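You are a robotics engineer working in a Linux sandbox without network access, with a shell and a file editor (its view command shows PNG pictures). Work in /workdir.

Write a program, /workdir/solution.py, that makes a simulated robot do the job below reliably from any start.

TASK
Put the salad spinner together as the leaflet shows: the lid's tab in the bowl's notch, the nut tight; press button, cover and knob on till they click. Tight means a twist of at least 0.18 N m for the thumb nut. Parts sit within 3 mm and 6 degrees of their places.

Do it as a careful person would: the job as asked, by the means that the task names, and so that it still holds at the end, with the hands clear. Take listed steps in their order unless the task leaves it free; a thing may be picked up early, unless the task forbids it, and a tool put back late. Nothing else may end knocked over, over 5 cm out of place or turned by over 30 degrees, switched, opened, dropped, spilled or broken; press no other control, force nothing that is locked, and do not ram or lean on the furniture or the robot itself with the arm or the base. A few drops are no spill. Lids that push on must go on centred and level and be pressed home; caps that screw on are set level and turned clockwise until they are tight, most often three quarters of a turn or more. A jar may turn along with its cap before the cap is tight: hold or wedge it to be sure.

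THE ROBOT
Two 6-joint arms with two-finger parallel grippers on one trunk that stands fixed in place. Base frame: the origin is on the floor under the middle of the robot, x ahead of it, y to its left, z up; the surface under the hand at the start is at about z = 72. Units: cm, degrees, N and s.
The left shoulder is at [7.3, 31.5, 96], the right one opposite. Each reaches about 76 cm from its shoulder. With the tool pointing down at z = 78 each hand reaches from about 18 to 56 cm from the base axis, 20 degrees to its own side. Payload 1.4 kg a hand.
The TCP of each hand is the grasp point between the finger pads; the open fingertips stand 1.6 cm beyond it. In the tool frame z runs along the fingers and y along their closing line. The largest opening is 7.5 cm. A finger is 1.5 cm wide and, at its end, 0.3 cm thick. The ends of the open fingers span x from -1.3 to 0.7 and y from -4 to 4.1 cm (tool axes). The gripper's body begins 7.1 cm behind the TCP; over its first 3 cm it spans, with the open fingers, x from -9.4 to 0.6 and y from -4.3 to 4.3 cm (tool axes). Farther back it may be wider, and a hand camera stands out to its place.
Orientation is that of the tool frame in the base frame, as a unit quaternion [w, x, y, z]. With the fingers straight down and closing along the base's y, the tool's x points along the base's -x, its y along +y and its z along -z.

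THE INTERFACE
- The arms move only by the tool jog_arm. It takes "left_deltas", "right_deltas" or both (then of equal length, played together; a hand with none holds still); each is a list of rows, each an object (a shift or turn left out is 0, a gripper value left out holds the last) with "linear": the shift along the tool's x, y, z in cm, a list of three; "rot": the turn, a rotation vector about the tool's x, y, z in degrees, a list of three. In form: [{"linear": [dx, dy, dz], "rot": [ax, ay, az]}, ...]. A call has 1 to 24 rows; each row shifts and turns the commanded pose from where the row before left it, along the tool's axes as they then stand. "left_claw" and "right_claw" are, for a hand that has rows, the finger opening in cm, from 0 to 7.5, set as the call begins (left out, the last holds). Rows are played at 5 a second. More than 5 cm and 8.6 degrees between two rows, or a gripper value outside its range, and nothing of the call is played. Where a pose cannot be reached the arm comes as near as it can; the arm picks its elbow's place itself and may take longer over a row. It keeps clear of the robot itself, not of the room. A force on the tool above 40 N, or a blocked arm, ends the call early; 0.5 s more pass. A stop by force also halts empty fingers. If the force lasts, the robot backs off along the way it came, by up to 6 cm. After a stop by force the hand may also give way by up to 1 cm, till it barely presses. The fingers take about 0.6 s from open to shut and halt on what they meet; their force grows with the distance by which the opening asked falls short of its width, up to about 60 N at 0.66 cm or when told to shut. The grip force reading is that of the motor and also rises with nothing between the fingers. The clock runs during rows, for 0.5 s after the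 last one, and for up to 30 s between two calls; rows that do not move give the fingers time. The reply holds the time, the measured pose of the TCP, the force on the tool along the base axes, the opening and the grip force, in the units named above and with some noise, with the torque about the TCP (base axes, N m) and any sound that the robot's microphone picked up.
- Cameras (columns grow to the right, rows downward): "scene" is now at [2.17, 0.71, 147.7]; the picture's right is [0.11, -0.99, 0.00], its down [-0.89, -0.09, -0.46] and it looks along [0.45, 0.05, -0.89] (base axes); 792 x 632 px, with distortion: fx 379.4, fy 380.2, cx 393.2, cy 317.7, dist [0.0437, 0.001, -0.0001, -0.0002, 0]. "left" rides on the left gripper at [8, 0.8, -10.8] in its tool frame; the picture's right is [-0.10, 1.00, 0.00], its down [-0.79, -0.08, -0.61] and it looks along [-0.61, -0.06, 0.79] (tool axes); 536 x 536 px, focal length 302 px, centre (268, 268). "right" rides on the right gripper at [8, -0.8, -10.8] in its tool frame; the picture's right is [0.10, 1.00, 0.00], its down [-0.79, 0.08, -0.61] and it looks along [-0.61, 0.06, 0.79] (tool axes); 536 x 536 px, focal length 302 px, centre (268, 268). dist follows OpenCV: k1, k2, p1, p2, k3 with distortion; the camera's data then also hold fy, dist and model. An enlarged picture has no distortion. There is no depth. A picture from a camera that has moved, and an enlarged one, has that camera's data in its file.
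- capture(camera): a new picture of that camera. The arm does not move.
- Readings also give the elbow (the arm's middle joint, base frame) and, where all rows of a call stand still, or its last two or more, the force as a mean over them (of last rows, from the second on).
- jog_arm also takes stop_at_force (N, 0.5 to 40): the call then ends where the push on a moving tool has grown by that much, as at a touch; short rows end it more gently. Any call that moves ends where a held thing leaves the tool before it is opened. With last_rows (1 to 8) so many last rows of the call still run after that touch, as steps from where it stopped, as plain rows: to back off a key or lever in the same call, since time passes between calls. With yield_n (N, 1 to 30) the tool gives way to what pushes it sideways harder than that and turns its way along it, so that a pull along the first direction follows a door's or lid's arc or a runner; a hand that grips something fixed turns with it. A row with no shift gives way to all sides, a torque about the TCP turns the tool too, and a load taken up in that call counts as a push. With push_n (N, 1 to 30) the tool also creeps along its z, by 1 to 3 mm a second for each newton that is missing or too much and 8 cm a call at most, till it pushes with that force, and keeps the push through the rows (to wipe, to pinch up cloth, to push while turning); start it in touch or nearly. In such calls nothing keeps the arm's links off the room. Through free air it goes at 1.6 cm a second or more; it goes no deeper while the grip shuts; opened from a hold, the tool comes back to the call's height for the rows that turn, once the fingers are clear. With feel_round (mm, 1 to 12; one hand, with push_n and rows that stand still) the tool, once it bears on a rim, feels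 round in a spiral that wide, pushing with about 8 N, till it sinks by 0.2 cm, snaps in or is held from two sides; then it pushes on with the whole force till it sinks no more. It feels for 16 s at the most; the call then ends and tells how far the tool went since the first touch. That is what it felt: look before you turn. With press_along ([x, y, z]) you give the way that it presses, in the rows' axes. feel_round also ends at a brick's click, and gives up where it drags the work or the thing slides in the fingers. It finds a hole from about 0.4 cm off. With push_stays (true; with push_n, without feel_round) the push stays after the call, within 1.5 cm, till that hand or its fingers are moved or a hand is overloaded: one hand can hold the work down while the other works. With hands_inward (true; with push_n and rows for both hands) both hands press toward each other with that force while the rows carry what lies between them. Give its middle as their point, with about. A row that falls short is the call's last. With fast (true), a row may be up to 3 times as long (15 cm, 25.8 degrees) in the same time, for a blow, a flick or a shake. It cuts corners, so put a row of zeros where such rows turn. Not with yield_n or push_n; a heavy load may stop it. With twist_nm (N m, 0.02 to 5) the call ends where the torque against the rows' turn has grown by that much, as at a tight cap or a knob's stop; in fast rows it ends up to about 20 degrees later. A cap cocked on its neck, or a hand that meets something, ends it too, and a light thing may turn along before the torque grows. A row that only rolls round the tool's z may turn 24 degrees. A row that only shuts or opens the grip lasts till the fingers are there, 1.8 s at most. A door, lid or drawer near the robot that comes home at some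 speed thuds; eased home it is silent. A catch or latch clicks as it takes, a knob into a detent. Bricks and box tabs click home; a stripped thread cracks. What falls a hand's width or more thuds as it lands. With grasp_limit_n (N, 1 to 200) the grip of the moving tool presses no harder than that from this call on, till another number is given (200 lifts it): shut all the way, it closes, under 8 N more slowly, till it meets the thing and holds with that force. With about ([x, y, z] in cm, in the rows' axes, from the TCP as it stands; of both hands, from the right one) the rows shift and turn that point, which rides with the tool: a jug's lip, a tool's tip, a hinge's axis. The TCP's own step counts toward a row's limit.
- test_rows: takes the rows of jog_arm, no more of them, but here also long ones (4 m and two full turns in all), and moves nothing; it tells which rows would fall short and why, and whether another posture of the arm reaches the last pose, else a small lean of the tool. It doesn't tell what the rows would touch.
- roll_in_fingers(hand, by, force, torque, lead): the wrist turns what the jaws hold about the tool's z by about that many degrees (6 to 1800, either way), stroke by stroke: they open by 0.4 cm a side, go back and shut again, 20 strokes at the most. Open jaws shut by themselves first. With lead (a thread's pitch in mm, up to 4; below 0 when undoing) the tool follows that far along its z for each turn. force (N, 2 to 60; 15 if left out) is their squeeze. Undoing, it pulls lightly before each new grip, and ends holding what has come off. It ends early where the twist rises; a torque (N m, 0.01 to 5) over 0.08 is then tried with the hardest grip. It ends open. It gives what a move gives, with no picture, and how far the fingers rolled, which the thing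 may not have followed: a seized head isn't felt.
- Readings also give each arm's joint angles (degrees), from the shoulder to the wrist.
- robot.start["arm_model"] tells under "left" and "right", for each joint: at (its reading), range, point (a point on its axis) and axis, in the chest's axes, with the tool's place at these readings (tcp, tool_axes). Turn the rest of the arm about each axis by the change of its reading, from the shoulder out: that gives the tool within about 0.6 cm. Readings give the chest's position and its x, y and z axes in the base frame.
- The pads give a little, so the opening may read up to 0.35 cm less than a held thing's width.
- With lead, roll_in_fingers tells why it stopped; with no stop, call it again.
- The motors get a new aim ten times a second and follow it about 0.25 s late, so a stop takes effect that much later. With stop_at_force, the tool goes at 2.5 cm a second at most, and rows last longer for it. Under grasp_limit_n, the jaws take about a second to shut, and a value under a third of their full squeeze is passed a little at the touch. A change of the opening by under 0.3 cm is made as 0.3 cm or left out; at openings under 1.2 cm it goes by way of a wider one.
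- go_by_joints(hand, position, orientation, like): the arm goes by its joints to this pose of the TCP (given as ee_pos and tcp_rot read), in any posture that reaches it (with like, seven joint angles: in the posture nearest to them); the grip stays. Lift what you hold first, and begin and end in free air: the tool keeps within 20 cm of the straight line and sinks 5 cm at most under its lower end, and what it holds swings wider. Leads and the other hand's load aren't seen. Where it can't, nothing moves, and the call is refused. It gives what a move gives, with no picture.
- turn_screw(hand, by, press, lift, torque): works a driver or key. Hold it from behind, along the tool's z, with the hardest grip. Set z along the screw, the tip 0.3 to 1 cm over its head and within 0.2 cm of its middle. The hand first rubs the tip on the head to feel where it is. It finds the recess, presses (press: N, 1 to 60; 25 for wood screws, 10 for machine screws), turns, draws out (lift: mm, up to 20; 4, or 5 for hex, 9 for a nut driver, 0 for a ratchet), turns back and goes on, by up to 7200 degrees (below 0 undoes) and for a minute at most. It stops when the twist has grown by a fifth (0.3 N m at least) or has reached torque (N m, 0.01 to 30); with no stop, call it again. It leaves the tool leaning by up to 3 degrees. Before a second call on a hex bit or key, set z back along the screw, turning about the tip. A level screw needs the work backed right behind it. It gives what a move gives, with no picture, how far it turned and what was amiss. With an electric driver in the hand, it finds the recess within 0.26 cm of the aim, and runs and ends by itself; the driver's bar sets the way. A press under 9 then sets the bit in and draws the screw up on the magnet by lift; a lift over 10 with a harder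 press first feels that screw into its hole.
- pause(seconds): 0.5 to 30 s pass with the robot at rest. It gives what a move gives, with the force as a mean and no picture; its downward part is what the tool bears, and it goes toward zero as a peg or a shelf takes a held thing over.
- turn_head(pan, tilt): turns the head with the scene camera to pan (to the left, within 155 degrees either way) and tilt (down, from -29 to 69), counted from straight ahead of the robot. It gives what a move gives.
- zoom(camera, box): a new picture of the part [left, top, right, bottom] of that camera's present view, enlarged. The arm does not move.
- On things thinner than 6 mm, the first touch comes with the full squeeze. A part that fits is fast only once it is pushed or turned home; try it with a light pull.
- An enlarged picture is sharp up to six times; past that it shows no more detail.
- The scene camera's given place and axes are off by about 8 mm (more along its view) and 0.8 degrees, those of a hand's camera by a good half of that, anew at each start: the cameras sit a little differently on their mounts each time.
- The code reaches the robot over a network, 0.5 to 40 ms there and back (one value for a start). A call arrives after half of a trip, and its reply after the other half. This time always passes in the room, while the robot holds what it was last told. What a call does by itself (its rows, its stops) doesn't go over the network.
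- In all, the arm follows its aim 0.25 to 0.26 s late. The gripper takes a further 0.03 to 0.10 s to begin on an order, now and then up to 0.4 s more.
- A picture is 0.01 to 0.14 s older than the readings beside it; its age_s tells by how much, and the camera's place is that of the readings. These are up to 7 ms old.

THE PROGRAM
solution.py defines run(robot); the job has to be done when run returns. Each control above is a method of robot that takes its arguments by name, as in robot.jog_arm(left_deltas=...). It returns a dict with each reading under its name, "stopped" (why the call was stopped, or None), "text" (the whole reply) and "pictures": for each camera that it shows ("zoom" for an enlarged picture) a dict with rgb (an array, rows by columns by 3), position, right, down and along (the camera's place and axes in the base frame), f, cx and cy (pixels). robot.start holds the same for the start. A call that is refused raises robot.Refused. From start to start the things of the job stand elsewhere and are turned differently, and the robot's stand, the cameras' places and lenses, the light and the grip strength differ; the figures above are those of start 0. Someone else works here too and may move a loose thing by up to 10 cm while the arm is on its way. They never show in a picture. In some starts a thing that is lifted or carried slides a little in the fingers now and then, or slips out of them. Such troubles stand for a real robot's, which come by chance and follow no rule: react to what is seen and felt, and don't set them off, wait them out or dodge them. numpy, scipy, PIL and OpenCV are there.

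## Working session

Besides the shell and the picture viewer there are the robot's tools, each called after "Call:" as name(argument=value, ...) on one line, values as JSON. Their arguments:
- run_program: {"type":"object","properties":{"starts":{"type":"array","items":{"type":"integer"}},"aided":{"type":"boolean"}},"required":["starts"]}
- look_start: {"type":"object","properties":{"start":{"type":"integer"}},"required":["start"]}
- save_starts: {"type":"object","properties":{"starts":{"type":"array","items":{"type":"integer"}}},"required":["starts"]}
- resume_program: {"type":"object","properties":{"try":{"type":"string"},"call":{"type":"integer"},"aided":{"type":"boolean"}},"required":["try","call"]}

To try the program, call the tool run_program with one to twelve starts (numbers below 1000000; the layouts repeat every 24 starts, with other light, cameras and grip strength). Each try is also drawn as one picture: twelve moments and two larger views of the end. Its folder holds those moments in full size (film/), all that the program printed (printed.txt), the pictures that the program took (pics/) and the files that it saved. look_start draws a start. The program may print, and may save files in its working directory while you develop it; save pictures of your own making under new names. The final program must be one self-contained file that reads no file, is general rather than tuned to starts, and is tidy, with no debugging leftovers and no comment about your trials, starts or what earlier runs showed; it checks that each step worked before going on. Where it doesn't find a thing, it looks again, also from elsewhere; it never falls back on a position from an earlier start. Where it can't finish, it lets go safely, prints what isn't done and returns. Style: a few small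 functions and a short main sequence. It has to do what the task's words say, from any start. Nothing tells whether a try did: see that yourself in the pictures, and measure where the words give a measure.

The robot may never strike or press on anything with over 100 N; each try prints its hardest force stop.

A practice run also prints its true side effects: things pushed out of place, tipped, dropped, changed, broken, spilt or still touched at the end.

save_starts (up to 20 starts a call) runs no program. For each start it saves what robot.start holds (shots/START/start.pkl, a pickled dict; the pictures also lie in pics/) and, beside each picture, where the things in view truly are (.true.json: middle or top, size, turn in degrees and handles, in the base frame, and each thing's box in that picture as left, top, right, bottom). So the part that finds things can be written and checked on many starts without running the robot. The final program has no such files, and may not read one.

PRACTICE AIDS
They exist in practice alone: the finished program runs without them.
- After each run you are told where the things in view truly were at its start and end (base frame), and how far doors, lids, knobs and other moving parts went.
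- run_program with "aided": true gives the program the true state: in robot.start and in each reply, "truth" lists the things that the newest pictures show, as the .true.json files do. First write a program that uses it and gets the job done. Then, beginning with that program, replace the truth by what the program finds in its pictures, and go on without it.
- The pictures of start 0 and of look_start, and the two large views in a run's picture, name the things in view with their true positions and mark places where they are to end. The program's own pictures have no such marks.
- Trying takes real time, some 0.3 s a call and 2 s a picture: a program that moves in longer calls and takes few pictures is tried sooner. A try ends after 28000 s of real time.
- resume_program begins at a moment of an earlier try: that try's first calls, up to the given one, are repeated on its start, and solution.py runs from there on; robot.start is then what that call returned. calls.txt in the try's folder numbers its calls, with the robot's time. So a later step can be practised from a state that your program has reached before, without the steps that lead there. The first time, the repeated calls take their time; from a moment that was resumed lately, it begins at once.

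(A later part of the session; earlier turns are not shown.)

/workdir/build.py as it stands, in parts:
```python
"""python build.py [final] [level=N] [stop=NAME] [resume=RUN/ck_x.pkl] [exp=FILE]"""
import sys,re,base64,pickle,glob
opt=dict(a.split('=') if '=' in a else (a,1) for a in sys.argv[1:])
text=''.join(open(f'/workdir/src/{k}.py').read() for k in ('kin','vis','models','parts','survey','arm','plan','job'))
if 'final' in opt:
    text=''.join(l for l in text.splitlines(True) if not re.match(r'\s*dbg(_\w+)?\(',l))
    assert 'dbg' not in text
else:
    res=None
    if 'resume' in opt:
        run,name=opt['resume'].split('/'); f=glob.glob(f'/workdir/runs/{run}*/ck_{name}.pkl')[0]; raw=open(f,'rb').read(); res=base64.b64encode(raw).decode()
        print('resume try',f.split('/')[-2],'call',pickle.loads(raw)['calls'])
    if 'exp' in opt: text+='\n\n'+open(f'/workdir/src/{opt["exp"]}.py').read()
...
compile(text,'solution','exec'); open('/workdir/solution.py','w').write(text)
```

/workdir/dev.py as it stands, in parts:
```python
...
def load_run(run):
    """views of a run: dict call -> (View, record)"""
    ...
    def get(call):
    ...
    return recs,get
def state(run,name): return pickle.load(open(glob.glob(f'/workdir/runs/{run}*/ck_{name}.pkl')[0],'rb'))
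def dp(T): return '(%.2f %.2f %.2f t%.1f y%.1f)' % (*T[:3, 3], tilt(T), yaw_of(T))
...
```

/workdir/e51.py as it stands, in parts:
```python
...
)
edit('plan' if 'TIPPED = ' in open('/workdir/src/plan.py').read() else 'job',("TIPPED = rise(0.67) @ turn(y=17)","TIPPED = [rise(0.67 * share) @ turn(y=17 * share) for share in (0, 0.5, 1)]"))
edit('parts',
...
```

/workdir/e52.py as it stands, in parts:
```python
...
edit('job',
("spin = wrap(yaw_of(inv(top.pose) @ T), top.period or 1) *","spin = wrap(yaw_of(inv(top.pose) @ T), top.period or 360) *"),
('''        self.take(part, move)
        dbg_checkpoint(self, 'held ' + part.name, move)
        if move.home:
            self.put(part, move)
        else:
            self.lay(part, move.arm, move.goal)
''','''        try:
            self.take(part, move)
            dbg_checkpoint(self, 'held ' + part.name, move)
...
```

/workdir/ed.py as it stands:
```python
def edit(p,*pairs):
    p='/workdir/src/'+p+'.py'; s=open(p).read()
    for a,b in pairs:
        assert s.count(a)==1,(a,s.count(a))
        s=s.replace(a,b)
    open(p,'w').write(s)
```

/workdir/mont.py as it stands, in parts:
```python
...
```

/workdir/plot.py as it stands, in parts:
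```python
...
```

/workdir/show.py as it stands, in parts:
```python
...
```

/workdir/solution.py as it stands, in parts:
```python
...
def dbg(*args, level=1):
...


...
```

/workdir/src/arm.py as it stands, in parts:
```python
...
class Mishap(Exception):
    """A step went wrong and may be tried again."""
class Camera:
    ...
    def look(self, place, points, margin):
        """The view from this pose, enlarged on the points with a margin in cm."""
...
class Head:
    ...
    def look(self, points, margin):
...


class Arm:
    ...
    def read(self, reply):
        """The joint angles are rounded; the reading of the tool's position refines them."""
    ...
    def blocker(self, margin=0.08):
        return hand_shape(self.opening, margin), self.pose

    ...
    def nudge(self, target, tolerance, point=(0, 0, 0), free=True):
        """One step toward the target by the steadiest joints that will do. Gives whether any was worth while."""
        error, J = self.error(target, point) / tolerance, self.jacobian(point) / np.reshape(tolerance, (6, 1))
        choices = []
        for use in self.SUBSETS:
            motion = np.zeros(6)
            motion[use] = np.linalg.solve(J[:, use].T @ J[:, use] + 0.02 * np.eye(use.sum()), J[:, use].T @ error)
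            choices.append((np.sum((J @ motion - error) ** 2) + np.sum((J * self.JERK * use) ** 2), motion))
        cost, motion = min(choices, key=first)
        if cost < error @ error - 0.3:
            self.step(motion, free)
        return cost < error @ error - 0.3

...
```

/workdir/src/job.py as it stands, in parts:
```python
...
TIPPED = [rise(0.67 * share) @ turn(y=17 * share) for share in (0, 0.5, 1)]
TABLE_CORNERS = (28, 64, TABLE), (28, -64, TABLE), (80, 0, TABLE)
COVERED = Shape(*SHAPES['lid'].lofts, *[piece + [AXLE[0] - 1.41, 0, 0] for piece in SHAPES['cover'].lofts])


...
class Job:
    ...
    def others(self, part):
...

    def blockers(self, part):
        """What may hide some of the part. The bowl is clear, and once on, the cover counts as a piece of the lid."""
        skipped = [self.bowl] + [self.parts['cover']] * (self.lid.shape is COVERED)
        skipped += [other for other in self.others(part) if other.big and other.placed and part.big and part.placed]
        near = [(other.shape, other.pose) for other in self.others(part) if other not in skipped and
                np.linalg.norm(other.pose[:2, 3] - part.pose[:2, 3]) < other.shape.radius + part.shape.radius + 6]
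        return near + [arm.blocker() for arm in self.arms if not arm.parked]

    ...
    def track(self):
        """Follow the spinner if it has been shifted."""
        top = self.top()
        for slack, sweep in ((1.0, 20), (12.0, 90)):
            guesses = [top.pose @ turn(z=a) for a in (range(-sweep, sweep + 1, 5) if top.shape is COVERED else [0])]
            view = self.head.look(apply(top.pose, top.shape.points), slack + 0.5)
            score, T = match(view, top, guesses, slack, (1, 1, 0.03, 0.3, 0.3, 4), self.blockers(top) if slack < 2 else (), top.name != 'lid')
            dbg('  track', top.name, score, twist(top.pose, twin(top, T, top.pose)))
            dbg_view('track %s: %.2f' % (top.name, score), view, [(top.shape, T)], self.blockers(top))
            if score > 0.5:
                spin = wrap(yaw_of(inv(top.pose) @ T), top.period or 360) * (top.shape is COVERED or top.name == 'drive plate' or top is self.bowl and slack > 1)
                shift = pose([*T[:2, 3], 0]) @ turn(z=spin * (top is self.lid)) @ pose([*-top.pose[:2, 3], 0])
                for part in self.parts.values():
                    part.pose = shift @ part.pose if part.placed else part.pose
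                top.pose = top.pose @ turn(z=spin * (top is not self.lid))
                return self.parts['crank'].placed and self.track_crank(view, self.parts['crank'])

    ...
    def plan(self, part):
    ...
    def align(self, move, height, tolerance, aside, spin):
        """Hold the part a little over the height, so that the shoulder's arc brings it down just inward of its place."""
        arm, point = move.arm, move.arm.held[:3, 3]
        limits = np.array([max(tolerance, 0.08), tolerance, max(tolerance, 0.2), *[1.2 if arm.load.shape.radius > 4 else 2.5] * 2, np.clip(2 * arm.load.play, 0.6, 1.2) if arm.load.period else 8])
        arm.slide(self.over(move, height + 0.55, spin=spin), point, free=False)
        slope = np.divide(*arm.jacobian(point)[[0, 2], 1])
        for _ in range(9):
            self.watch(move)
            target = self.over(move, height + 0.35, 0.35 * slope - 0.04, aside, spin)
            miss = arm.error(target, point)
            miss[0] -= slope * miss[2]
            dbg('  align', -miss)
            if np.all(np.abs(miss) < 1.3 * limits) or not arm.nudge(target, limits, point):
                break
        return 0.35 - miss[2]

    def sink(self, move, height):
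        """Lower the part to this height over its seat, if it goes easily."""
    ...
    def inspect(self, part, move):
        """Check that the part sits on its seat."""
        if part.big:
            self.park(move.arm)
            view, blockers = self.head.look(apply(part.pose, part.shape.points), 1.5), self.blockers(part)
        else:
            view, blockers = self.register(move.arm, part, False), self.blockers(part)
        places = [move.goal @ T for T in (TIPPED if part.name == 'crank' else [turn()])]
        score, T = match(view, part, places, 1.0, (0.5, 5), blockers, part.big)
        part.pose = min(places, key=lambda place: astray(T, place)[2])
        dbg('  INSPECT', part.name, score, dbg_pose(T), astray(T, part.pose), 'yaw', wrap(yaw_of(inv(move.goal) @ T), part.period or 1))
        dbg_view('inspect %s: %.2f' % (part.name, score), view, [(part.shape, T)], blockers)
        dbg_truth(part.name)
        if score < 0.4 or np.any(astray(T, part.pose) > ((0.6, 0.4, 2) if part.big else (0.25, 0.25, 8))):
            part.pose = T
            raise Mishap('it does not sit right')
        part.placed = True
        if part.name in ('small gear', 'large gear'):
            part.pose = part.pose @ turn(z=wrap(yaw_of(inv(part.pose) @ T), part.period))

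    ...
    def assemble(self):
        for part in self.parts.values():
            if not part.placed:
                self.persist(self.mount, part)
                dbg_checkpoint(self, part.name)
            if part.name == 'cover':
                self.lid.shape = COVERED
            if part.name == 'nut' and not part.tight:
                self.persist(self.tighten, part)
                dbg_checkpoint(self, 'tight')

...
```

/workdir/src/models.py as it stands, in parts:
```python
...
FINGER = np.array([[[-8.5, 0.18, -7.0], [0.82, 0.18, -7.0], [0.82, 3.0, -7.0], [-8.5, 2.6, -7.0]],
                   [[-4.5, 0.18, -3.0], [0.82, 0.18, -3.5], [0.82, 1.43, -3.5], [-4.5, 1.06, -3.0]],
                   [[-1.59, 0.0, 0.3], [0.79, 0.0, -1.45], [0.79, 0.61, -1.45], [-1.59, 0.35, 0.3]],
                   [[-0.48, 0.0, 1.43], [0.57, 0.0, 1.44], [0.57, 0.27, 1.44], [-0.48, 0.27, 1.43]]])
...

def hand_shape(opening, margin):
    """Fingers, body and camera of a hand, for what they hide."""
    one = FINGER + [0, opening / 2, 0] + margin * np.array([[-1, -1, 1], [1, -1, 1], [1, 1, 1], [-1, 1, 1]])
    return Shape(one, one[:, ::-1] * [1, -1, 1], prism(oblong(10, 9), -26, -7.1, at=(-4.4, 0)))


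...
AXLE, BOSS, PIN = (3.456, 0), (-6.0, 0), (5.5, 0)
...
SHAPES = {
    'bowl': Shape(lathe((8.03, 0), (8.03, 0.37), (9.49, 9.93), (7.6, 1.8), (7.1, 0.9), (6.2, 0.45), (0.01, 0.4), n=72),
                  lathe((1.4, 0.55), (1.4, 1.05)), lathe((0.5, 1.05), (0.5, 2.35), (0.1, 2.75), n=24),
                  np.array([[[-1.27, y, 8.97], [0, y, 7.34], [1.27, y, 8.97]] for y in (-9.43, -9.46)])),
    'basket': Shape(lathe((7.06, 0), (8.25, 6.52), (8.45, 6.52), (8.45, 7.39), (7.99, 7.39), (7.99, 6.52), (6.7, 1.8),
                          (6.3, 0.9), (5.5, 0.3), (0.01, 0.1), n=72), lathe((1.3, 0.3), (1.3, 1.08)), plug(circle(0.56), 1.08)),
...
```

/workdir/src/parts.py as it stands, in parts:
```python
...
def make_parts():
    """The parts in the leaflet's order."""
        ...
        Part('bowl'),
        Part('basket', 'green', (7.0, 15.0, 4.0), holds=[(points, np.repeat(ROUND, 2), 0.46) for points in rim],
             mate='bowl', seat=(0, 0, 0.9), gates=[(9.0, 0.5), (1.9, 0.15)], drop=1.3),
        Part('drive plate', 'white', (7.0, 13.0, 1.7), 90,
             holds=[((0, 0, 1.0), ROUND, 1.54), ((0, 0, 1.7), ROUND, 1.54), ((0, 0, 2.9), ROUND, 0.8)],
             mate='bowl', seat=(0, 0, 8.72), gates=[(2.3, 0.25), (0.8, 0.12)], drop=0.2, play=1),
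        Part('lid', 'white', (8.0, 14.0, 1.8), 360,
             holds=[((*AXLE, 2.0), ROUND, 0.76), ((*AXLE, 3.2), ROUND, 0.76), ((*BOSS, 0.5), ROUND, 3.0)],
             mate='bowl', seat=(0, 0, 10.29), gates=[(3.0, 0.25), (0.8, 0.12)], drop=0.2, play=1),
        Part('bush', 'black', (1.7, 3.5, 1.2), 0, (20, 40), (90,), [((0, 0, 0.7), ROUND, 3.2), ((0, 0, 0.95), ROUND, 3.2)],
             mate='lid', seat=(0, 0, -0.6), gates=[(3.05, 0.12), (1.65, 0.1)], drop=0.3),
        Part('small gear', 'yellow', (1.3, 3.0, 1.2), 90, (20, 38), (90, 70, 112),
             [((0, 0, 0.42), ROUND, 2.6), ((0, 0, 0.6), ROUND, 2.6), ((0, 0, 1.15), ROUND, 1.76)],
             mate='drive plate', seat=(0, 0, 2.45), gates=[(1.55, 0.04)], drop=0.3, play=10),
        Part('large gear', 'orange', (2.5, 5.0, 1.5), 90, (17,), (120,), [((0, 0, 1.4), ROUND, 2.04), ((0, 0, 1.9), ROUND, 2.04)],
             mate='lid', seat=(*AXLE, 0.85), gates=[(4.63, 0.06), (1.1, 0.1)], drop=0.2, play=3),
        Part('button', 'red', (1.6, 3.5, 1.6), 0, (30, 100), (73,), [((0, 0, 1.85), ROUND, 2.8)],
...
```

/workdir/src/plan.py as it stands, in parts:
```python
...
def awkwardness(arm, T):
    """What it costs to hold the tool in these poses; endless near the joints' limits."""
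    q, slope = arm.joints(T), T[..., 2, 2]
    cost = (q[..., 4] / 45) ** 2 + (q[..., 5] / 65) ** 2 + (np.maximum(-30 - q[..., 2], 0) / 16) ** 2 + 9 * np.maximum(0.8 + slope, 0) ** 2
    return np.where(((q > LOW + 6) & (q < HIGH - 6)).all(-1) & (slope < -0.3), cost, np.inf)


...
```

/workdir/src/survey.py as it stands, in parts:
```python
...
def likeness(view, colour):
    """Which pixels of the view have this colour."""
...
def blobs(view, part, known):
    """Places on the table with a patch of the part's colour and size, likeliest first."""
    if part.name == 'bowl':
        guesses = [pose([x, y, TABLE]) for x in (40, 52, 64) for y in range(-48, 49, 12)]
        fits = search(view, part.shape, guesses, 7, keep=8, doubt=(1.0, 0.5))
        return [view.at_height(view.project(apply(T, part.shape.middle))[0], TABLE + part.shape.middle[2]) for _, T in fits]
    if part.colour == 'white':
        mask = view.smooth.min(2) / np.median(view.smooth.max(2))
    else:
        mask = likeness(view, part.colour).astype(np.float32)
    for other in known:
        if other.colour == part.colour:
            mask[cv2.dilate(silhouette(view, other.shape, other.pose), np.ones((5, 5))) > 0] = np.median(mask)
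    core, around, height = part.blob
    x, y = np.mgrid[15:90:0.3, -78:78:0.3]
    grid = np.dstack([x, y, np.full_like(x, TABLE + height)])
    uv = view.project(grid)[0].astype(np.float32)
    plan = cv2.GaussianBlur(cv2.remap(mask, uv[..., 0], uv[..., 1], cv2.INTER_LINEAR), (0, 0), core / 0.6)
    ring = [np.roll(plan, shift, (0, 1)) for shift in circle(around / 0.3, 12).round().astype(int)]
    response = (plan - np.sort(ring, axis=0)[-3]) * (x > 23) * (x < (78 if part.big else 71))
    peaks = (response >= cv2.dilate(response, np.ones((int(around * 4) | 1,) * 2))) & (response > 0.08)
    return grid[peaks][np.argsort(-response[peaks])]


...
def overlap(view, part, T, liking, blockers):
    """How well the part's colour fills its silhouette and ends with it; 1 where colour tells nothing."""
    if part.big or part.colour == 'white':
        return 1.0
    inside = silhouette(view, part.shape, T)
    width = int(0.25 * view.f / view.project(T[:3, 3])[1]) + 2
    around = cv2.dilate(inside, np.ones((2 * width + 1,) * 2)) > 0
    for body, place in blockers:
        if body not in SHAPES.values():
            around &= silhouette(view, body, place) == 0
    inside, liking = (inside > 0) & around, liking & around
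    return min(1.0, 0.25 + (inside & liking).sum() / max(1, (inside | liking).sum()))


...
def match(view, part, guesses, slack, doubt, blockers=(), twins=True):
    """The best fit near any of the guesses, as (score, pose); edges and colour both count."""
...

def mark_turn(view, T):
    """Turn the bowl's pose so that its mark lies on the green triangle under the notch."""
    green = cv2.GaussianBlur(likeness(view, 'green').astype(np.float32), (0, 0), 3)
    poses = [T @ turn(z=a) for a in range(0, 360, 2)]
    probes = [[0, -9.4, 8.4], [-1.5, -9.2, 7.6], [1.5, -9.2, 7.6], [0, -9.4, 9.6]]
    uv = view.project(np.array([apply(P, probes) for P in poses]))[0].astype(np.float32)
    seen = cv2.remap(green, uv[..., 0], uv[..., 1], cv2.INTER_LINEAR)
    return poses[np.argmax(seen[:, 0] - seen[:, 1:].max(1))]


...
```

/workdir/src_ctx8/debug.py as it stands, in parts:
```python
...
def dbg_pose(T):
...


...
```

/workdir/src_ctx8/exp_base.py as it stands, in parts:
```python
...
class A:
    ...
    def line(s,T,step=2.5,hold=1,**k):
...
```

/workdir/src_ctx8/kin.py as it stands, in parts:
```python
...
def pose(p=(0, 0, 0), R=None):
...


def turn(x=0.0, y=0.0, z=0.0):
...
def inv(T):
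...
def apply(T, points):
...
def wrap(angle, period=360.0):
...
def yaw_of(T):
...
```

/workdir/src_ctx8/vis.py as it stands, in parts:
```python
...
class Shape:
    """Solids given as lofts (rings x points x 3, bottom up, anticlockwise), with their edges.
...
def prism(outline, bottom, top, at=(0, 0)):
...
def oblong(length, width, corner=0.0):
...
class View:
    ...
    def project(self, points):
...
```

```bash
cd /workdir && awk '$1>=636 && $1<=694' runs/050_start31/log.txt | grep -v "held" | cut -c1-150; python show.py 050_start31 604,650,656,667,693,913 3 530
```

```text
 636  644   lid 0.71 [-0.03  0.04 -0.16  0.03 -0.03  0.02]
 636  644   PECK cover 1.75 to [ 0.12  0.06  1.09  0.85  0.48 -0.66]
 637  645       step [ 0.    0.    0.    0.   -0.25  1.33] went [-0.02  0.16 -0.11  0.01 -0.2   1.1 ] lag [ 0.02 -0.43  0.03  0.12 -1.03  1.04]
 638  645   lid 0.68 [-0.   -0.05  0.14 -0.01 -0.04  0.03]
 638  645   align [ 0.04  0.05 -0.12  0.67  0.84  0.36]
 639  646       peck 0.40 lag [ 0.04  1.69 -0.23  0.29  0.03 -0.22]
 640  647       peck 0.46 lag [-0.02  1.93 -0.26  0.34  0.04 -0.21]
 641  648       peck 0.48 lag [-0.04  2.12 -0.1   0.21  0.04 -0.22]
 642  648       peck 0.49 lag [-0.06  2.34  0.03  0.13  0.02 -0.22]
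 643  649       peck 0.51 lag [ 0.04  2.4   0.4  -1.19 -0.07 -0.22]
 644  650       peck 0.52 lag [ 0.03  2.6   0.52 -1.42 -0.17 -0.21]
 645  650       peck 0.53 lag [ 0.06  2.88  0.51 -1.66 -0.26 -0.21]
 646  651       step [ 0.    0.43  0.   -0.25  0.    0.  ] went [-0.01 -0.02 -0.07  0.04 -0.    0.01] lag [ 0.    2.15 -0.02 -1.02  0.05 -0.02]
 647  652       step [ 0.    0.49  0.   -0.28  0.    0.  ] went [-0.   -0.01 -0.    0.    0.    0.  ] lag [-0.01  2.2  -0.08 -1.01  0.05 -0.01]
 648  653       step [ 0.    0.5   0.   -0.29  0.    0.  ] went [ 0.01  0.   -0.   -0.    0.   -0.  ] lag [-0.02  2.2  -0.08 -1.01  0.05 -0.01]
 649  653       step [ 0.    0.5   0.   -0.29  0.    0.  ] went [0. 0. 0. 0. 0. 0.] lag [-0.01  2.2  -0.09 -1.01  0.05 -0.01]
 650  653   lid 0.67 [-0.08  0.01 -0.11 -0.01  0.05 -0.02]
 650  653   PECK cover 0.60 to [0.16 0.07 0.47 0.96 0.68 0.51]
 651  654       step [ 0.   -0.9   0.    0.82 -0.25  0.  ] went [ 0.   -0.62 -0.32  0.79 -0.29 -0.  ] lag [-0.01 -2.52  0.23  1.03 -0.94 -0.01]
 652  654   lid 0.67 [ 0.07 -0.03  0.33 -0.03 -0.05  0.  ]
 652  654   align [ 0.06  0.02 -0.21  0.71  1.16  0.52]
 653  656       peck 0.27 lag [-0.01  1.85 -0.3   0.32  0.05 -0.02]
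 654  656       peck 0.57 lag [ 0.02  1.82 -0.38  0.46  0.06 -0.01]
 655  657       step [ 0.    0.27  0.   -0.15  0.    0.  ] went [ 0.03  0.02  0.01 -0.1   0.    0.  ] lag [-0.03  1.95 -0.1  -0.78  0.04 -0.01]
 656  657   lid 0.66 [-0.11  0.05 -0.31  0.04  0.06 -0.02]
 656  657   PECK cover 0.60 to [ 0.05 -0.04  0.46  0.66  1.03  0.53]
 657  658       step [ 0.   -0.85  0.    0.51  0.    0.41] went [ 0.05 -0.68 -0.35  0.59 -0.    0.1 ] lag [-0.06 -2.42  0.27  0.91  0.05  1.13]
 658  658   lid 0.67 [ 0.05  0.01  0.28  0.02 -0.03  0.02]
 658  658   align [ 0.03 -0.05 -0.05  0.63  1.04  0.33]
 659  659       peck 0.50 lag [-0.07  1.7  -0.4   0.34  0.03 -0.21]
 660  660       peck 0.65 lag [-0.05  1.78 -0.34  0.5   0.04 -0.22]
 661  661       peck 0.67 lag [-0.05  2.03 -0.29  0.53  0.03 -0.22]
 662  661       peck 0.70 lag [-0.04  2.1   0.08  0.12  0.04 -0.22]
 663  662       step [ 0.    0.31  0.   -0.17  0.    0.  ] went [-0.05 -0.    0.   -0.1   0.01  0.  ] lag [ 0.05  2.02 -0.09 -0.8   0.03 -0.02]
 664  663       step [ 0.    0.31  0.   -0.18  0.    0.  ] went [ 0.02  0.04 -0.07  0.01 -0.    0.  ] lag [-0.03  1.98 -0.02 -0.92  0.05 -0.02]
 665  664       step [ 0.    0.31  0.   -0.17  0.    0.  ] went [-0.02  0.01  0.   -0.    0.09 -0.  ] lag [ 0.02  2.   -0.09 -0.9  -0.04 -0.01]
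 666  664       step [ 0.    0.31  0.   -0.18  0.    0.  ] went [0. 0. 0. 0. 0. 0.] lag [-0.01  2.02 -0.09 -0.9   0.05 -0.01]
 667  664   lid 0.66 [-0.09  0.03 -0.26  0.02  0.05 -0.07]
 667  664   PECK cover 0.60 to [ 0.07 -0.01  0.46  0.73  1.1   0.91]
 668  665       step [ 0.   -0.86  0.    0.66  0.   -0.4 ] went [-0.04 -0.41 -0.21  0.6  -0.01 -0.2 ] lag [ 0.03 -2.71  0.12  1.06  0.06 -1.04]
 669  665   lid 0.65 [ 0.01 -0.08  0.25  0.   -0.02  0.01]
 669  665   align [ 0.06  0.07 -0.32  0.72  1.69  0.97]
 670  666       step [ 0.   -0.46  0.    0.26 -0.19 -0.79] went [-0.01 -0.74 -0.12  0.2  -0.1  -0.6 ] lag [ 0.   -1.96  0.03  1.05 -1.07 -1.03]
 671  666   lid 0.68 [ 0.05 -0.03 -0.04 -0.01  0.01 -0.02]
 671  666   align [-0.    0.04  0.37  0.61  1.14  0.34]
 672  668       step [ 0.    0.4   0.    0.   -0.18 -0.13] went [ 0.01  0.29  0.22 -0.17 -0.49 -0.19] lag [-0.02  1.79 -0.31  0.32 -0.71 -0.88]
 673  668   lid 0.62 [-0.09  0.05 -0.2  -0.03  0.04 -0.02]
 673  668   align [ 0.04 -0.15  0.16  0.21  1.53  0.18]
 674  668       step [0.   0.27 0.   0.   0.46 0.  ] went [ 0.02  0.48  0.07 -0.12  0.21 -0.  ] lag [-0.02  1.53 -0.16  0.26  1.33 -0.04]
 675  668   lid 0.67 [ 0.01  0.07  0.01 -0.   -0.04 -0.  ]
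 675  668   align [ 0.04 -0.13 -0.26  0.4   2.02  0.23]
 676  670       step [ 0.   -0.24  0.    0.    0.42  0.  ] went [-0.03 -0.12 -0.22  0.19  0.19 -0.  ] lag [ 0.02 -2.23  0.14 -0.04  1.43 -0.04]
 677  670   lid 0.67 [ 0.08 -0.06  0.21 -0.03 -0.03  0.01]
 677  670   align [ 0.03 -0.03 -0.24  0.64  1.85  0.22]
 678  671       step [ 0.   -0.28  0.    0.    0.    0.  ] went [ 0.02 -0.07  0.04  0.03 -0.    0.11] lag [-0.02 -2.38 -0.13  0.12  0.23 -0.15]
 679  671   lid 0.66 [-0.05 -0.01  0.01 -0.01 -0.02  0.01]
 679  671   align [ 0.04 -0.01 -0.22  0.64  1.83  0.32]
 680  672       step [ 0.   -0.24  0.    0.    0.    0.  ] went [ 0.03 -0.49 -0.12 -0.02  0.01 -0.  ] lag [-0.03 -2.02  0.03  0.17  0.22 -0.04]
 681  672   lid 0.68 [ 0.08  0.03  0.05  0.01 -0.07  0.02]
 681  672   align [ 0.02 -0.02  0.19  0.63  1.3   0.25]
 682  673       peck 0.31 lag [ 0.03  1.92 -0.31  0.36  0.15 -0.04]
 683  674       peck 0.94 lag [ 0.03  1.49 -0.38  0.46  0.14 -0.04]
 684  674       step [ 0.    0.3   0.   -0.17  0.    0.  ] went [ 0.06  0.02  0.   -0.11 -0.01 -0.1 ] lag [-0.07  1.93 -0.09 -0.79  0.24  0.06]
 685  675       step [ 0.    0.28  0.   -0.16  0.    0.  ] went [0. 0. 0. 0. 0. 0.] lag [-0.01  1.93 -0.09 -0.89  0.22 -0.05]
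 686  676       step [ 0.    0.28  0.   -0.16  0.    0.  ] went [-0.   -0.01  0.02 -0.07  0.    0.01] lag [-0.01  1.93 -0.11 -0.82  0.22 -0.05]
 687  676       step [ 0.    0.27  0.   -0.16  0.    0.  ] went [-0.    0.   -0.01 -0.01 -0.   -0.  ] lag [-0.    1.92 -0.08 -0.87  0.23 -0.04]
 688  676   lid 0.69 [-0.12  0.07 -0.29  0.04  0.05 -0.  ]
 688  676   PECK cover 0.60 to [ 0.07 -0.08  0.47  0.68  1.65 -0.05]
 689  678       step [ 0.   -0.81  0.    0.37  0.19  1.34] went [ 0.   -0.69 -0.41  0.49  0.1   1.  ] lag [-0.01 -2.29  0.32  0.9   1.4   1.15]
 690  678   lid 0.67 [ 0.07 -0.01  0.33  0.02 -0.05  0.03]
 690  678   align [ 0.04 -0.03 -0.05  0.68  1.3   0.26]
 691  679       peck 0.56 lag [ 0.02  1.57 -0.4   0.43  0.21 -0.15]
 692  679       peck 0.75 lag [ 0.06  1.67 -0.48  0.56  0.22 -0.14]
 693  679   lid 0.62 [-0.14 -0.03 -0.29  0.01  0.06 -0.03]
 693  679   PECK cover 0.60 to [ 0.04 -0.05  0.44  0.73  1.38  0.92]
 694  680       step [ 0.   -0.86  0.    0.63  0.16 -0.6 ] went [ 0.03 -0.36 -0.29  0.55  0.12 -0.79] lag [-0.04 -2.67  0.2   1.1   1.35 -0.72]
6
```

View /workdir/v/a.png

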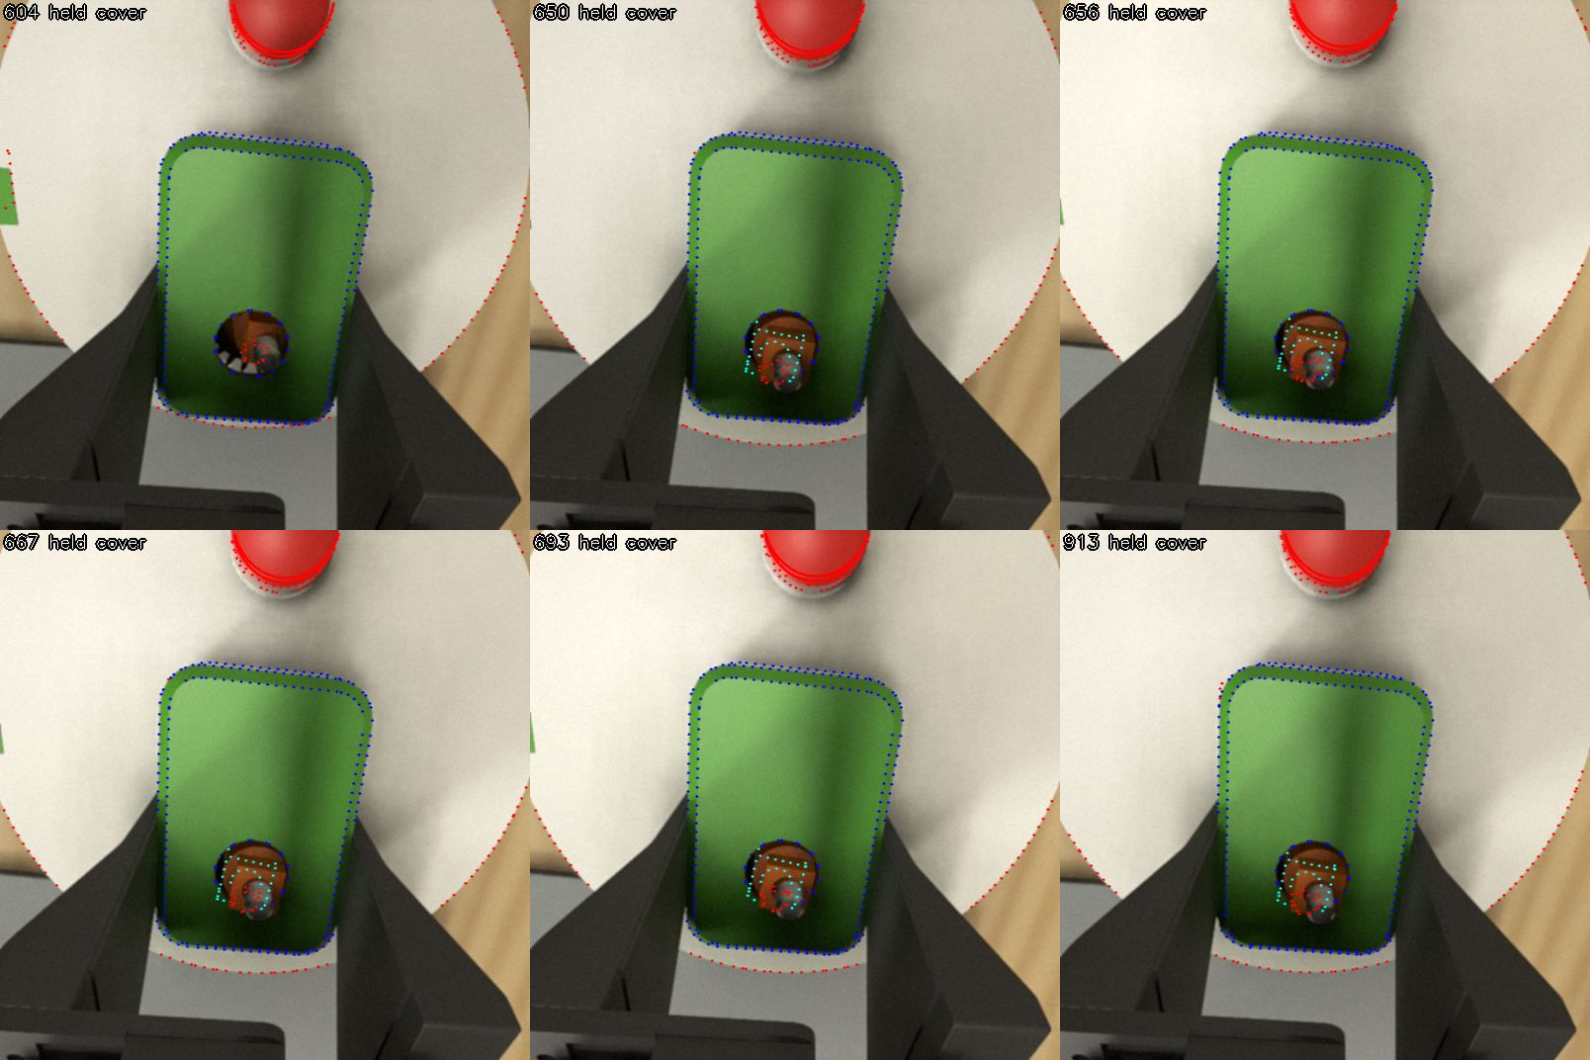

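```bash
cd /workdir && for r in 050_start28 050_start34 050_start31 049_start0; do echo $r; grep "track lid" runs/$r/log.txt | sed 's/.*track lid//; s/\[.* \([-0-9.]*\) *\]/\1/' | tr '\n' ';'; echo; done; grep -h "INSPECT nut\|INSPECT knob\|INSPECT crank\|INSPECT cover" runs/050*/log.txt runs/049*/log.txt | cut -c1-120; grep -h "  held" runs/050_start28/log.txt | awk '{print $1,$4}' | tail -40 | tr '\n' ';'
```

```text
050_start28
 0.84 0.36; 0.85 0.33; 0.85 0.33; 0.85 0.29; 0.85 ; 0.84 0.74; 0.85 0.11; 0.85 -0.19; 0.83 -1.98; 0.85 -0.04; 0.85 ;
050_start34
 0.85 0.11; 0.85 0.11; 0.85 0.17; 0.86 0.17; 0.86 -0.08; 0.85 -0.08; 0.83 0.04; 0.84 0.03; 0.84 0.07; 0.85 0.15; 0.82 0.06; 0.82 -0.44; 0.77 -4.43; 0.81 ; 0.81 ;
050_start31
 0.60 0.17; 0.83 4.22; 0.82 4.42; 0.82 4.41; 0.83 4.41; 0.80 4.27; 0.80 4.08; 0.80 3.73; 0.80 4.73; 0.80 4.75; 0.80 4.73; 0.80 4.47; 0.80 4.23;
049_start0
 0.84 ; 0.86 0.33; 0.86 0.34; 0.85 0.37; 0.84 0.52; 0.83 0.28; 0.84 ; 0.84 0.24; 0.83 0.06; 0.82 0.22; 0.82 0.13; 0.79 -0.48; 0.84 -0.14; 0.84 0.01;
 509  540   INSPECT cover 0.93 (54.30 -9.16 82.31 t0.1 y-90.2) [0.01 0.01 0.09] yaw -0.20
 562  596   INSPECT crank 0.85 (54.37 -10.47 85.99 t8.7 y-86.7) [0.08 0.11 0.31] yaw 1.86
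 609  652   INSPECT nut 0.61 (54.49 -10.42 87.32 t0.1 y65.6) [0.17 0.11 0.11] yaw -0.21
 976 1268   INSPECT knob 0.92 (54.37 -16.40 86.70 t0.5 y6.3) [0.07 0.03 0.34] yaw 0.39
 639  683   INSPECT cover 0.78 (56.22 -2.56 82.28 t0.1 y-88.2) [0.08 0.01 0.18] yaw -0.20
 733  791   INSPECT crank 0.87 (56.40 -3.85 85.99 t8.3 y-86.6) [0.12 0.1  0.38] yaw -0.06
 780  844   INSPECT nut 0.81 (56.46 -3.83 87.33 t0.2 y49.0) [0.17 0.09 0.09] yaw -0.26
1148 1452   INSPECT knob 0.90 (55.22 -10.04 86.74 t0.6 y132.4) [0.11 0.08 0.62] yaw -0.24
 700  684   INSPECT cover 0.83 (53.84 6.48 82.32 t0.1 y-89.4) [0.06 0.03 0.18] yaw 0.38
 750  738   INSPECT crank 0.85 (53.85 5.10 86.03 t8.3 y-90.9) [0.11 0.24 8.21] yaw -0.97
 827  809   INSPECT crank 0.88 (53.92 4.94 86.53 t18.5 y-90.5) [0.1  0.09 1.34] yaw -0.63
 878  866   INSPECT nut 0.79 (54.06 5.21 87.40 t0.1 y41.0) [0.18 0.07 0.18] yaw 0.36
1273 1503   INSPECT knob 0.93 (52.32 -0.44 86.71 t0.3 y-161.4) [0.02 0.01 0.73] yaw 0.28
352 0.70;357 0.69;360 0.73;365 0.73;370 0.72;398 0.83;405 0.75;407 0.75;413 0.84;414 0.82;447 0.88;455 0.90;459 0.90;462 0.91;464 0.92;466 0.92;470 0.92;472 0.93;478 0.93;480 0.93;482 0.93;484 0.93;491 0.93;496 0.93;532 0.91;539 0.78;541 0.79;545 0.84;547 0.83;552 0.84;557 0.87;586 0.72;593 0.79;599 0.80;604 0.79;910 0.76;948 0.96;955 0.87;962 0.82;964 0.87;
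```

```bash
cd /workdir && cat > e53.py <<'E'
from ed import edit
edit('models',
('''def hand_shape(opening, margin):
    """Fingers, body and camera of a hand, for what they hide."""
    one = FINGER + [0, opening / 2, 0] + margin * np.array([[-1, -1, 1], [1, -1, 1], [1, 1, 1], [-1, 1, 1]])
    return Shape(one, one[:, ::-1] * [1, -1, 1], prism(oblong(10, 9), -26, -7.1, at=(-4.4, 0)))
''','''class Hand(Shape):
    """Fingers and body of a hand, for what they hide."""

    def __init__(self, opening, margin):
        one = FINGER + [0, opening / 2, 0] + margin * np.array([[-1, -1, 1], [1, -1, 1], [1, 1, 1], [-1, 1, 1]])
        super().__init__(one, one[:, ::-1] * [1, -1, 1], prism(oblong(10, 9), -26, -7.1, at=(-4.4, 0)))
'''),
("np.array([[[-1.27, y, 8.97], [0, y, 7.34], [1.27, y, 8.97]] for y in (-9.43, -9.46)])","np.array([[[-0.9, y, 8.85], [0, y, 7.1], [0.9, y, 8.85]] for y in (-9.57, -9.6)])"))
edit('survey',
("        if body not in SHAPES.values():","        if isinstance(body, Hand):"),
('''    if part.name == 'bowl':
        T = mark_turn(view, T)
''','''    if part.name == 'bowl':
        T = mark_turn(view, T, 180)
'''),
('''def mark_turn(view, T):
    """Turn the bowl's pose so that its mark lies on the green triangle under the notch."""
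    green = cv2.GaussianBlur(likeness(view, 'green').astype(np.float32), (0, 0), 3)
    poses = [T @ turn(z=a) for a in range(0, 360, 2)]
    probes = [[0, -9.4, 8.4], [-1.5, -9.2, 7.6], [1.5, -9.2, 7.6], [0, -9.4, 9.6]]
    uv = view.project(np.array([apply(P, probes) for P in poses]))[0].astype(np.float32)
    seen = cv2.remap(green, uv[..., 0], uv[..., 1], cv2.INTER_LINEAR)
    return poses[np.argmax(seen[:, 0] - seen[:, 1:].max(1))]
''','''def mark_turn(view, T, sweep):
    """Turn the bowl's pose, by the sweep at most, so that its mark lies on the green triangle under the notch."""
    x, z = np.mgrid[-1.4:1.41:0.1, 7.7:8.6:0.2].reshape(2, -1)
    poses = [T @ turn(z=a) for a in np.arange(-sweep, sweep, 0.2)]
    uv = view.project(np.array([apply(P, np.c_[x, x ** 2 / 19 - 9.6, z]) for P in poses]))[0].astype(np.float32)
    green = cv2.remap(likeness(view, 'green').astype(np.float32), uv[..., 0], uv[..., 1], cv2.INTER_LINEAR)
    response = (green * np.cos(x * np.pi / 1.4)).mean(1)
    return poses[response.argmax()] if response.max() > 0.1 else T
'''))
edit('arm',
("return hand_shape(self.opening, margin), self.pose","return Hand(self.opening, margin), self.pose"),
('''            choices.append((np.sum((J @ motion - error) ** 2) + np.sum((J * self.JERK * use) ** 2), motion))
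''','''            if not use[2] or self.q[2] + motion[2] > min(self.q[2], -58):
                choices.append((np.sum((J @ motion - error) ** 2) + np.sum((J * self.JERK * use) ** 2), motion))
'''),
('''        """One step toward the target by the steadiest joints that will do. Gives whether any was worth while."""''',
 '''        """One step toward the target by the steadiest joints that will do, with the elbow kept bent. Gives whether any was worth while."""'''))
edit('plan',("(np.maximum(-30 - q[..., 2], 0) / 16) ** 2","(np.maximum(-30 - q[..., 2], 0) / 9) ** 2"))
edit('parts',("gates=[(3.0, 0.25), (0.8, 0.12)], drop=0.2, play=1)","gates=[(3.0, 0.25), (0.7, 0.1)], drop=0.03, play=1)"))
f='plan' if 'COVERED = ' in open('/workdir/src/plan.py').read() else 'job'
edit(f,("COVERED = Shape(*SHAPES['lid'].lofts, *[piece + [AXLE[0] - 1.41, 0, 0] for piece in SHAPES['cover'].lofts])\n",""))
edit('job',
('''        """What may hide some of the part. The bowl is clear, and once on, the cover counts as a piece of the lid."""
        skipped = [self.bowl] + [self.parts['cover']] * (self.lid.shape is COVERED)
        skipped += [other for other in self.others(part) if other.big and other.placed and part.big and part.placed]
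''','''        """What may hide some of the part: not the clear bowl, nor what lies under it or has become a piece of the lid."""
        skipped = [self.bowl] + [other for other in self.others(part) if other.placed and (other.name in ON_LID or other.big and part.big and part.placed)]
'''),
('''        """Follow the spinner if it has been shifted."""
        top = self.top()
        for slack, sweep in ((1.0, 20), (12.0, 90)):
            guesses = [top.pose @ turn(z=a) for a in (range(-sweep, sweep + 1, 5) if top.shape is COVERED else [0])]
            view = self.head.look(apply(top.pose, top.shape.points), slack + 0.5)
''','''        """Follow the spinner if it has been shifted or turned."""
        top = self.top()
        for slack, sweep in ((1.0, 20), (12.0, 90)):
            guesses = [top.pose @ turn(z=a) for a in (range(-sweep, sweep + 1, 5) if top is self.lid else [0])]
            view = self.head.look(apply(top.pose, top.shape.points), slack + 1.5)
'''),
('''                spin = wrap(yaw_of(inv(top.pose) @ T), top.period or 360) * (top.shape is COVERED or top.name == 'drive plate' or top is self.bowl and slack > 1)
                shift = pose([*T[:2, 3], 0]) @ turn(z=spin * (top is self.lid)) @ pose([*-top.pose[:2, 3], 0])
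                for part in self.parts.values():
                    part.pose = shift @ part.pose if part.placed else part.pose
                top.pose = top.pose @ turn(z=spin * (top is not self.lid))
''','''                spin = wrap(yaw_of(inv(top.pose) @ T), top.period or 1)
                shift = pose([*T[:2, 3], 0]) @ turn(z=spin * (top is self.lid)) @ pose([*-top.pose[:2, 3], 0])
                for part in self.parts.values():
                    part.pose = shift @ part.pose if part.placed else part.pose
                if top is not self.lid:
                    top.pose = top.pose @ turn(z=spin)
                    self.bowl.pose = mark_turn(view, self.bowl.pose, sweep)
                    dbg('  mark', dbg_pose(self.bowl.pose))
'''),
('''            if np.all(np.abs(miss) < 1.3 * limits) or not arm.nudge(target, limits, point):
                break
''','''            if np.all(np.abs(miss) < 1.3 * limits) or not arm.nudge(target, limits, point):
                break
        if np.linalg.norm(miss[:2]) > tolerance + 0.6:
            raise Mishap('the hand cannot hold it over its place')
'''),
("((0.6, 0.4, 2) if part.big else (0.25, 0.25, 8))","((0.6, 0.15, 0.8) if part.big else (0.3, 0.25, 8))"),
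('''            if part.name == 'cover':
                self.lid.shape = COVERED
''','''            if part.name in ON_LID:
                self.lid.shape = Shape(*self.lid.shape.lofts, *[piece + part.seat for piece in part.shape.lofts])
'''))
edit(f,("TABLE_CORNERS = ","# Once pressed on, these count as pieces of the lid's shape.\nON_LID = ('button', 'cover')\nTABLE_CORNERS = "))
E
python e53.py; sed -i 's/hand_shape(/Hand(/g' an*.py src/exp*.py; cat > an39.py <<'E'
from dev import *
P=make_parts()
for run in ('050_start29','050_start31','050_start34','050_start28','049_start0','049_start4','049_start10'):
    recs,get=load_run(run); B=state(run,'survey')['parts']['bowl']['pose']; line=run
    for c,r in recs.items():
        if r['name'].startswith(('find bowl','track basket','track drive')):
            v,r=get(c); T=r['items'][0][1]; Q=B.copy(); Q[:2,3]=T[:2,3]
            if r['name'].startswith('find'):
                t=time.time(); s,T2=match(v,P['bowl'],[B@turn(z=77)],1.0,(0.15,0.3)); line+=' match %.2f %s %.1fs'%(s,dp(T2),time.time()-t)
            line+=' | %s %.1f'%(r['name'][5:11],yaw_of(mark_turn(v,Q,20)))
        if r['name'].startswith('track lid'): line+=' lid %.1f'%yaw_of(r['items'][0][1])
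        if line.count(' lid')>1: break
    print(line)
E
python an39.py; python an23.py | sed 's/basket=[^ ]* //'
```

```text
050_start29 match 0.78 (54.95 3.07 71.99 t0.1 y-89.7) 0.6s | bowl:  -89.7 |  baske -87.3 |  drive -87.5 lid -92.3 lid -92.3
050_start31 match 0.79 (55.04 -12.65 72.06 t0.1 y-90.8) 0.5s | bowl:  -91.0 |  baske -89.4 |  drive -89.6 lid -91.8 lid -87.8
050_start34 match 0.80 (56.10 -0.52 72.01 t0.1 y-89.4) 0.6s | bowl:  -89.2 |  baske -88.0 |  drive -88.8 lid -87.9 lid -87.9
050_start28 match 0.82 (54.33 -7.06 72.03 t0.0 y-90.0) 0.5s | bowl:  -90.6 |  baske -89.0 |  drive -89.0 lid -89.7 lid -89.7
049_start0 match 0.78 (53.59 8.75 72.04 t0.0 y-89.0) 0.4s | bowl:  -89.0 |  baske -88.2 |  drive -88.4 lid -89.6 lid -89.5
049_start4 match 0.79 (55.32 -6.69 72.01 t0.1 y-89.8) 0.5s | bowl:  -90.0 |  baske -89.6 |  drive -89.6 lid -90.3 lid -90.2
049_start10 match 0.78 (55.28 -1.57 72.06 t0.0 y-90.0) 0.4s | bowl:  -90.0 |  baske -91.2 |  drive -91.8 lid -90.5 lid -90.5
 0 y  8   2s cover=l45/45:5.8 knob=l42/-40(9)>r39/40:0.0
 1 y  3   5s cover=l50/50:5.5 crank=r0/0(7)>l45/45:0.9 knob=l47/-40(inf)>r40/40:0.0
 2 y  3   7s bush=l2/-29(6)>l29/29:0.3 cover=l10/10(inf)>r50/50:4.9 crank=r0/0(3)>r29/29:0.6 knob=l-2/0(8)>l-36/50:0.4
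 3 y -2   6s smallg=l5/-19(12)>l35/35:0.1 cover=r-35/-35:6.5 crank=r0/0(6)>r25/25:0.8 knob=l43/-40(inf)>r40/40:0.1
 4 y -7   3s cover=r-19/-19:5.7 knob=l18/19(inf)>l-30/54:1.2
 5 y  3   6s bush=l5/-29(6)>l29/29:0.3 cover=l50/50:5.6 crank=r19/0(8)>l45/45:0.9 knob=l21/-20(4)>l-36/50:1.4
 6 y -2   3s cover=r-30/-35:5.7 crank=r25/25:2.8 knob=l45/-40(inf)>r39/40:0.1
 7 y-12   4s cover=r-17/-14:5.0 nut=r21/-10(5)>r25/25:0.0 knob=l38/40(inf)>r-41/45:1.0
 8 y-12   5s lid=l40/40:2.9 largeg=l0/0(4)>r19/19:0.0 cover=l40/40(inf)>r-24/-25:4.8 knob=l38/40(inf)>r-41/45:1.0
 9 y  8   4s cover=l45/45:5.1 crank=r0/0(inf)>l40/40:1.2 knob=l19/19(inf)>l-36/50:0.5
10 y -2   9s bush=l-3/-29(inf)>l35/35:0.3 button=l-30/50(inf)>l-33/40:0.1 cover=l9/0(11)>r50/50:4.1 crank=r0/0(4)>r25/25:0.5 knob=l45/-40(inf)>r39/40:0.1
11 y -2   5s cover=r-5/0(7)>r50/50:4.0 crank=r0/0(6)>r25/25:0.8 knob=l-37/50:2.8
12 y  8   7s smallg=l-17/9(inf)>l-37/54:1.3 cover=l-35/-35:5.9 crank=r0/0(15)>l35/35:0.7 knob=l20/-19(inf)>l-36/50:1.4
13 y -2   6s cover=l33/29(7)>r50/50:4.6 crank=r0/0(4)>r25/25:0.8 nut=r31/0(6)>r29/29:0.0 knob=l17/19(inf)>l-36/50:0.4
14 y-12   3s cover=r-17/-25:4.0 knob=l38/40(inf)>r-41/45:1.0
15 y-12   9s bush=l11/-29(4)>r40/40:0.6 largeg=l0/0(4)>r20/19:0.0 button=l-34/50(inf)>l-33/40:0.1 cover=r-26/-25:4.9 crank=r0/0(5)>r19/19:1.0 knob=l42/40(inf)>r-41/45:1.0
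16 y  3   4s cover=l13/10(7)>l50/50:4.2 knob=l-13/-9(4)>l-36/50:0.4
17 y -2   4s cover=r3/0(7)>r50/50:4.0 nut=r24/-10(6)>r30/29:0.0 knob=l43/-40(inf)>r40/40:0.1
18 y -2   6s smallg=l18/-19(12)>l35/35:0.1 cover=r45/45:5.9 crank=r10/0(5)>r25/25:0.6 knob=l46/-40(inf)>r39/40:0.1
19 y -7   5s lid=l50/50:2.2 bush=l34/10(inf)>l40/40:0.3 cover=r-19/-19(6)>r45/45:3.8 crank=r0/0(6)>r19/19:0.8 nut=r18/-10(5)>r25/25:0.0 knob=l20/19(inf)>l-30/54:1.2
20 y -7   3s drivep=r55/55:3.4 cover=r-40/-40:7.8 nut=r17/-10(5)>r25/25:0.0 knob=l-32/54:3.4
21 y  8   4s cover=r-13/-10(7)>l44/45:4.4 crank=r0/0(9)>r35/35:1.1 knob=l25/-19(5)>l-36/50:1.4
22 y  3   3s cover=r50/50:5.2 nut=r16/-10(7)>r35/35:0.0 knob=l40/40(18)>r-36/50:0.4
23 y  3   5s bush=l1/-29(6)>l29/29:0.3 cover=r35/29(inf)>l49/50:4.8 crank=r0/0(7)>r29/29:1.1 knob=l21/40(7)>r-36/50:0.4
```

```bash
cd /workdir && cat > an40.py <<'E'
from dev import *
P=make_parts(); lid=P['lid']
for run in ('050_start29','050_start31','050_start34','050_start28','049_start10'):
    recs,get=load_run(run); line=run
    cs=[c for c,r in recs.items() if r['name'].startswith('track lid') and r['items'][0][0]=='lid'][:6:2]
    for c in cs:
        v,r=get(c); T=r['items'][0][1]; bl=[(SHAPES[n],X) for n,X in r['blockers'] if n and n not in('basket','drive plate')]
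        line+=' |'
        for off in (0,3,-7,12):
            G=T@turn(z=off); t=time.time()
            s,T2=match(v,lid,[G@turn(z=a) for a in range(-20,21,5)],1.0,(1,1,0.03,0.3,0.3,4),bl,False)
            line+=' %.2f %.1f'%(s,yaw_of(inv(T)@T2))
    print(line,'%.1fs'%(time.time()-t))
E
python an40.py
```

```text
050_start29 | 0.83 0.3 0.78 0.3 0.78 0.3 0.83 0.2 | 0.79 0.1 0.79 0.1 0.79 0.1 0.79 0.1 | 0.83 0.2 0.78 0.2 0.78 0.2 0.83 0.2 1.0s
050_start31 | 0.62 -2.5 0.61 -2.5 0.61 -2.5 0.61 -2.5 | 0.82 -0.1 0.82 -0.1 0.82 -0.1 0.82 -0.1 | 0.83 0.0 0.83 0.0 0.83 0.0 0.83 0.0 0.9s
050_start34 | 0.85 0.0 0.85 0.0 0.85 0.0 0.85 0.0 | 0.86 0.0 0.86 0.0 0.85 0.0 0.86 0.0 | 0.86 -0.0 0.86 0.0 0.86 -0.0 0.86 0.0 0.6s
050_start28 | 0.84 -0.0 0.84 -0.0 0.85 -0.0 0.85 -0.0 | 0.85 -0.0 0.86 0.0 0.86 0.0 0.86 0.0 | 0.84 0.0 0.85 0.0 0.84 0.0 0.85 0.0 0.7s
049_start10 | 0.81 0.0 0.81 0.0 0.81 -0.0 0.81 -0.0 | 0.82 -0.0 0.82 -0.0 0.82 -0.0 0.82 -0.0 | 0.82 0.0 0.82 0.0 0.82 0.0 0.82 0.0 0.5s
```

```bash
cd /workdir && python build.py level=2 stop=nut && python -c "import ast;ast.parse(open('/workdir/solution.py').read())"; cat > sm.sh <<'E'
#!/bin/bash
# sm.sh RUN : one line per start
for d in /workdir/runs/$1_start*; do
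echo "$(basename $d): $(awk '/PECK/{n[$4]++} /== checkpoint/&&$5!="held"&&$5!="down"{printf "%s:%d(%d) ",substr($5,1,5),$1-p,n[$5]; p=$1} /MISHAP|STOPPED|Traceback|REFUSED/{printf "!%d ",$1}' $d/log.txt)"
done
E
chmod +x sm.sh; ./sm.sh 050
```

```text
050_start28: surve:65(0) baske:51(2) drive:52(2) lid:53(2) bush:55(2) small:47(1) large:55(2) butto:48(1) cover:86(4) crank:52(2) nut:48(1) tight:277(0) knob:90(1) 
050_start29: surve:69(0) baske:51(2) drive:50(2) lid:100(7) bush:90(2) small:43(1) large:69(2) butto:48(1) !584 !635 !698 !744 !799 !911 !995 !1011 
050_start31: surve:70(0) baske:56(2) drive:53(2) lid:56(2) !290 bush:114(4) small:54(1) large:57(2) butto:53(1) !811 !1073 !1353 !1578 !1984 !2322 !2376 
050_start34: surve:66(0) baske:49(2) drive:55(2) lid:47(2) bush:94(2) small:42(1) large:62(2) butto:85(1) cover:142(5) crank:94(2) nut:47(1) tight:277(0) knob:90(1) 
```

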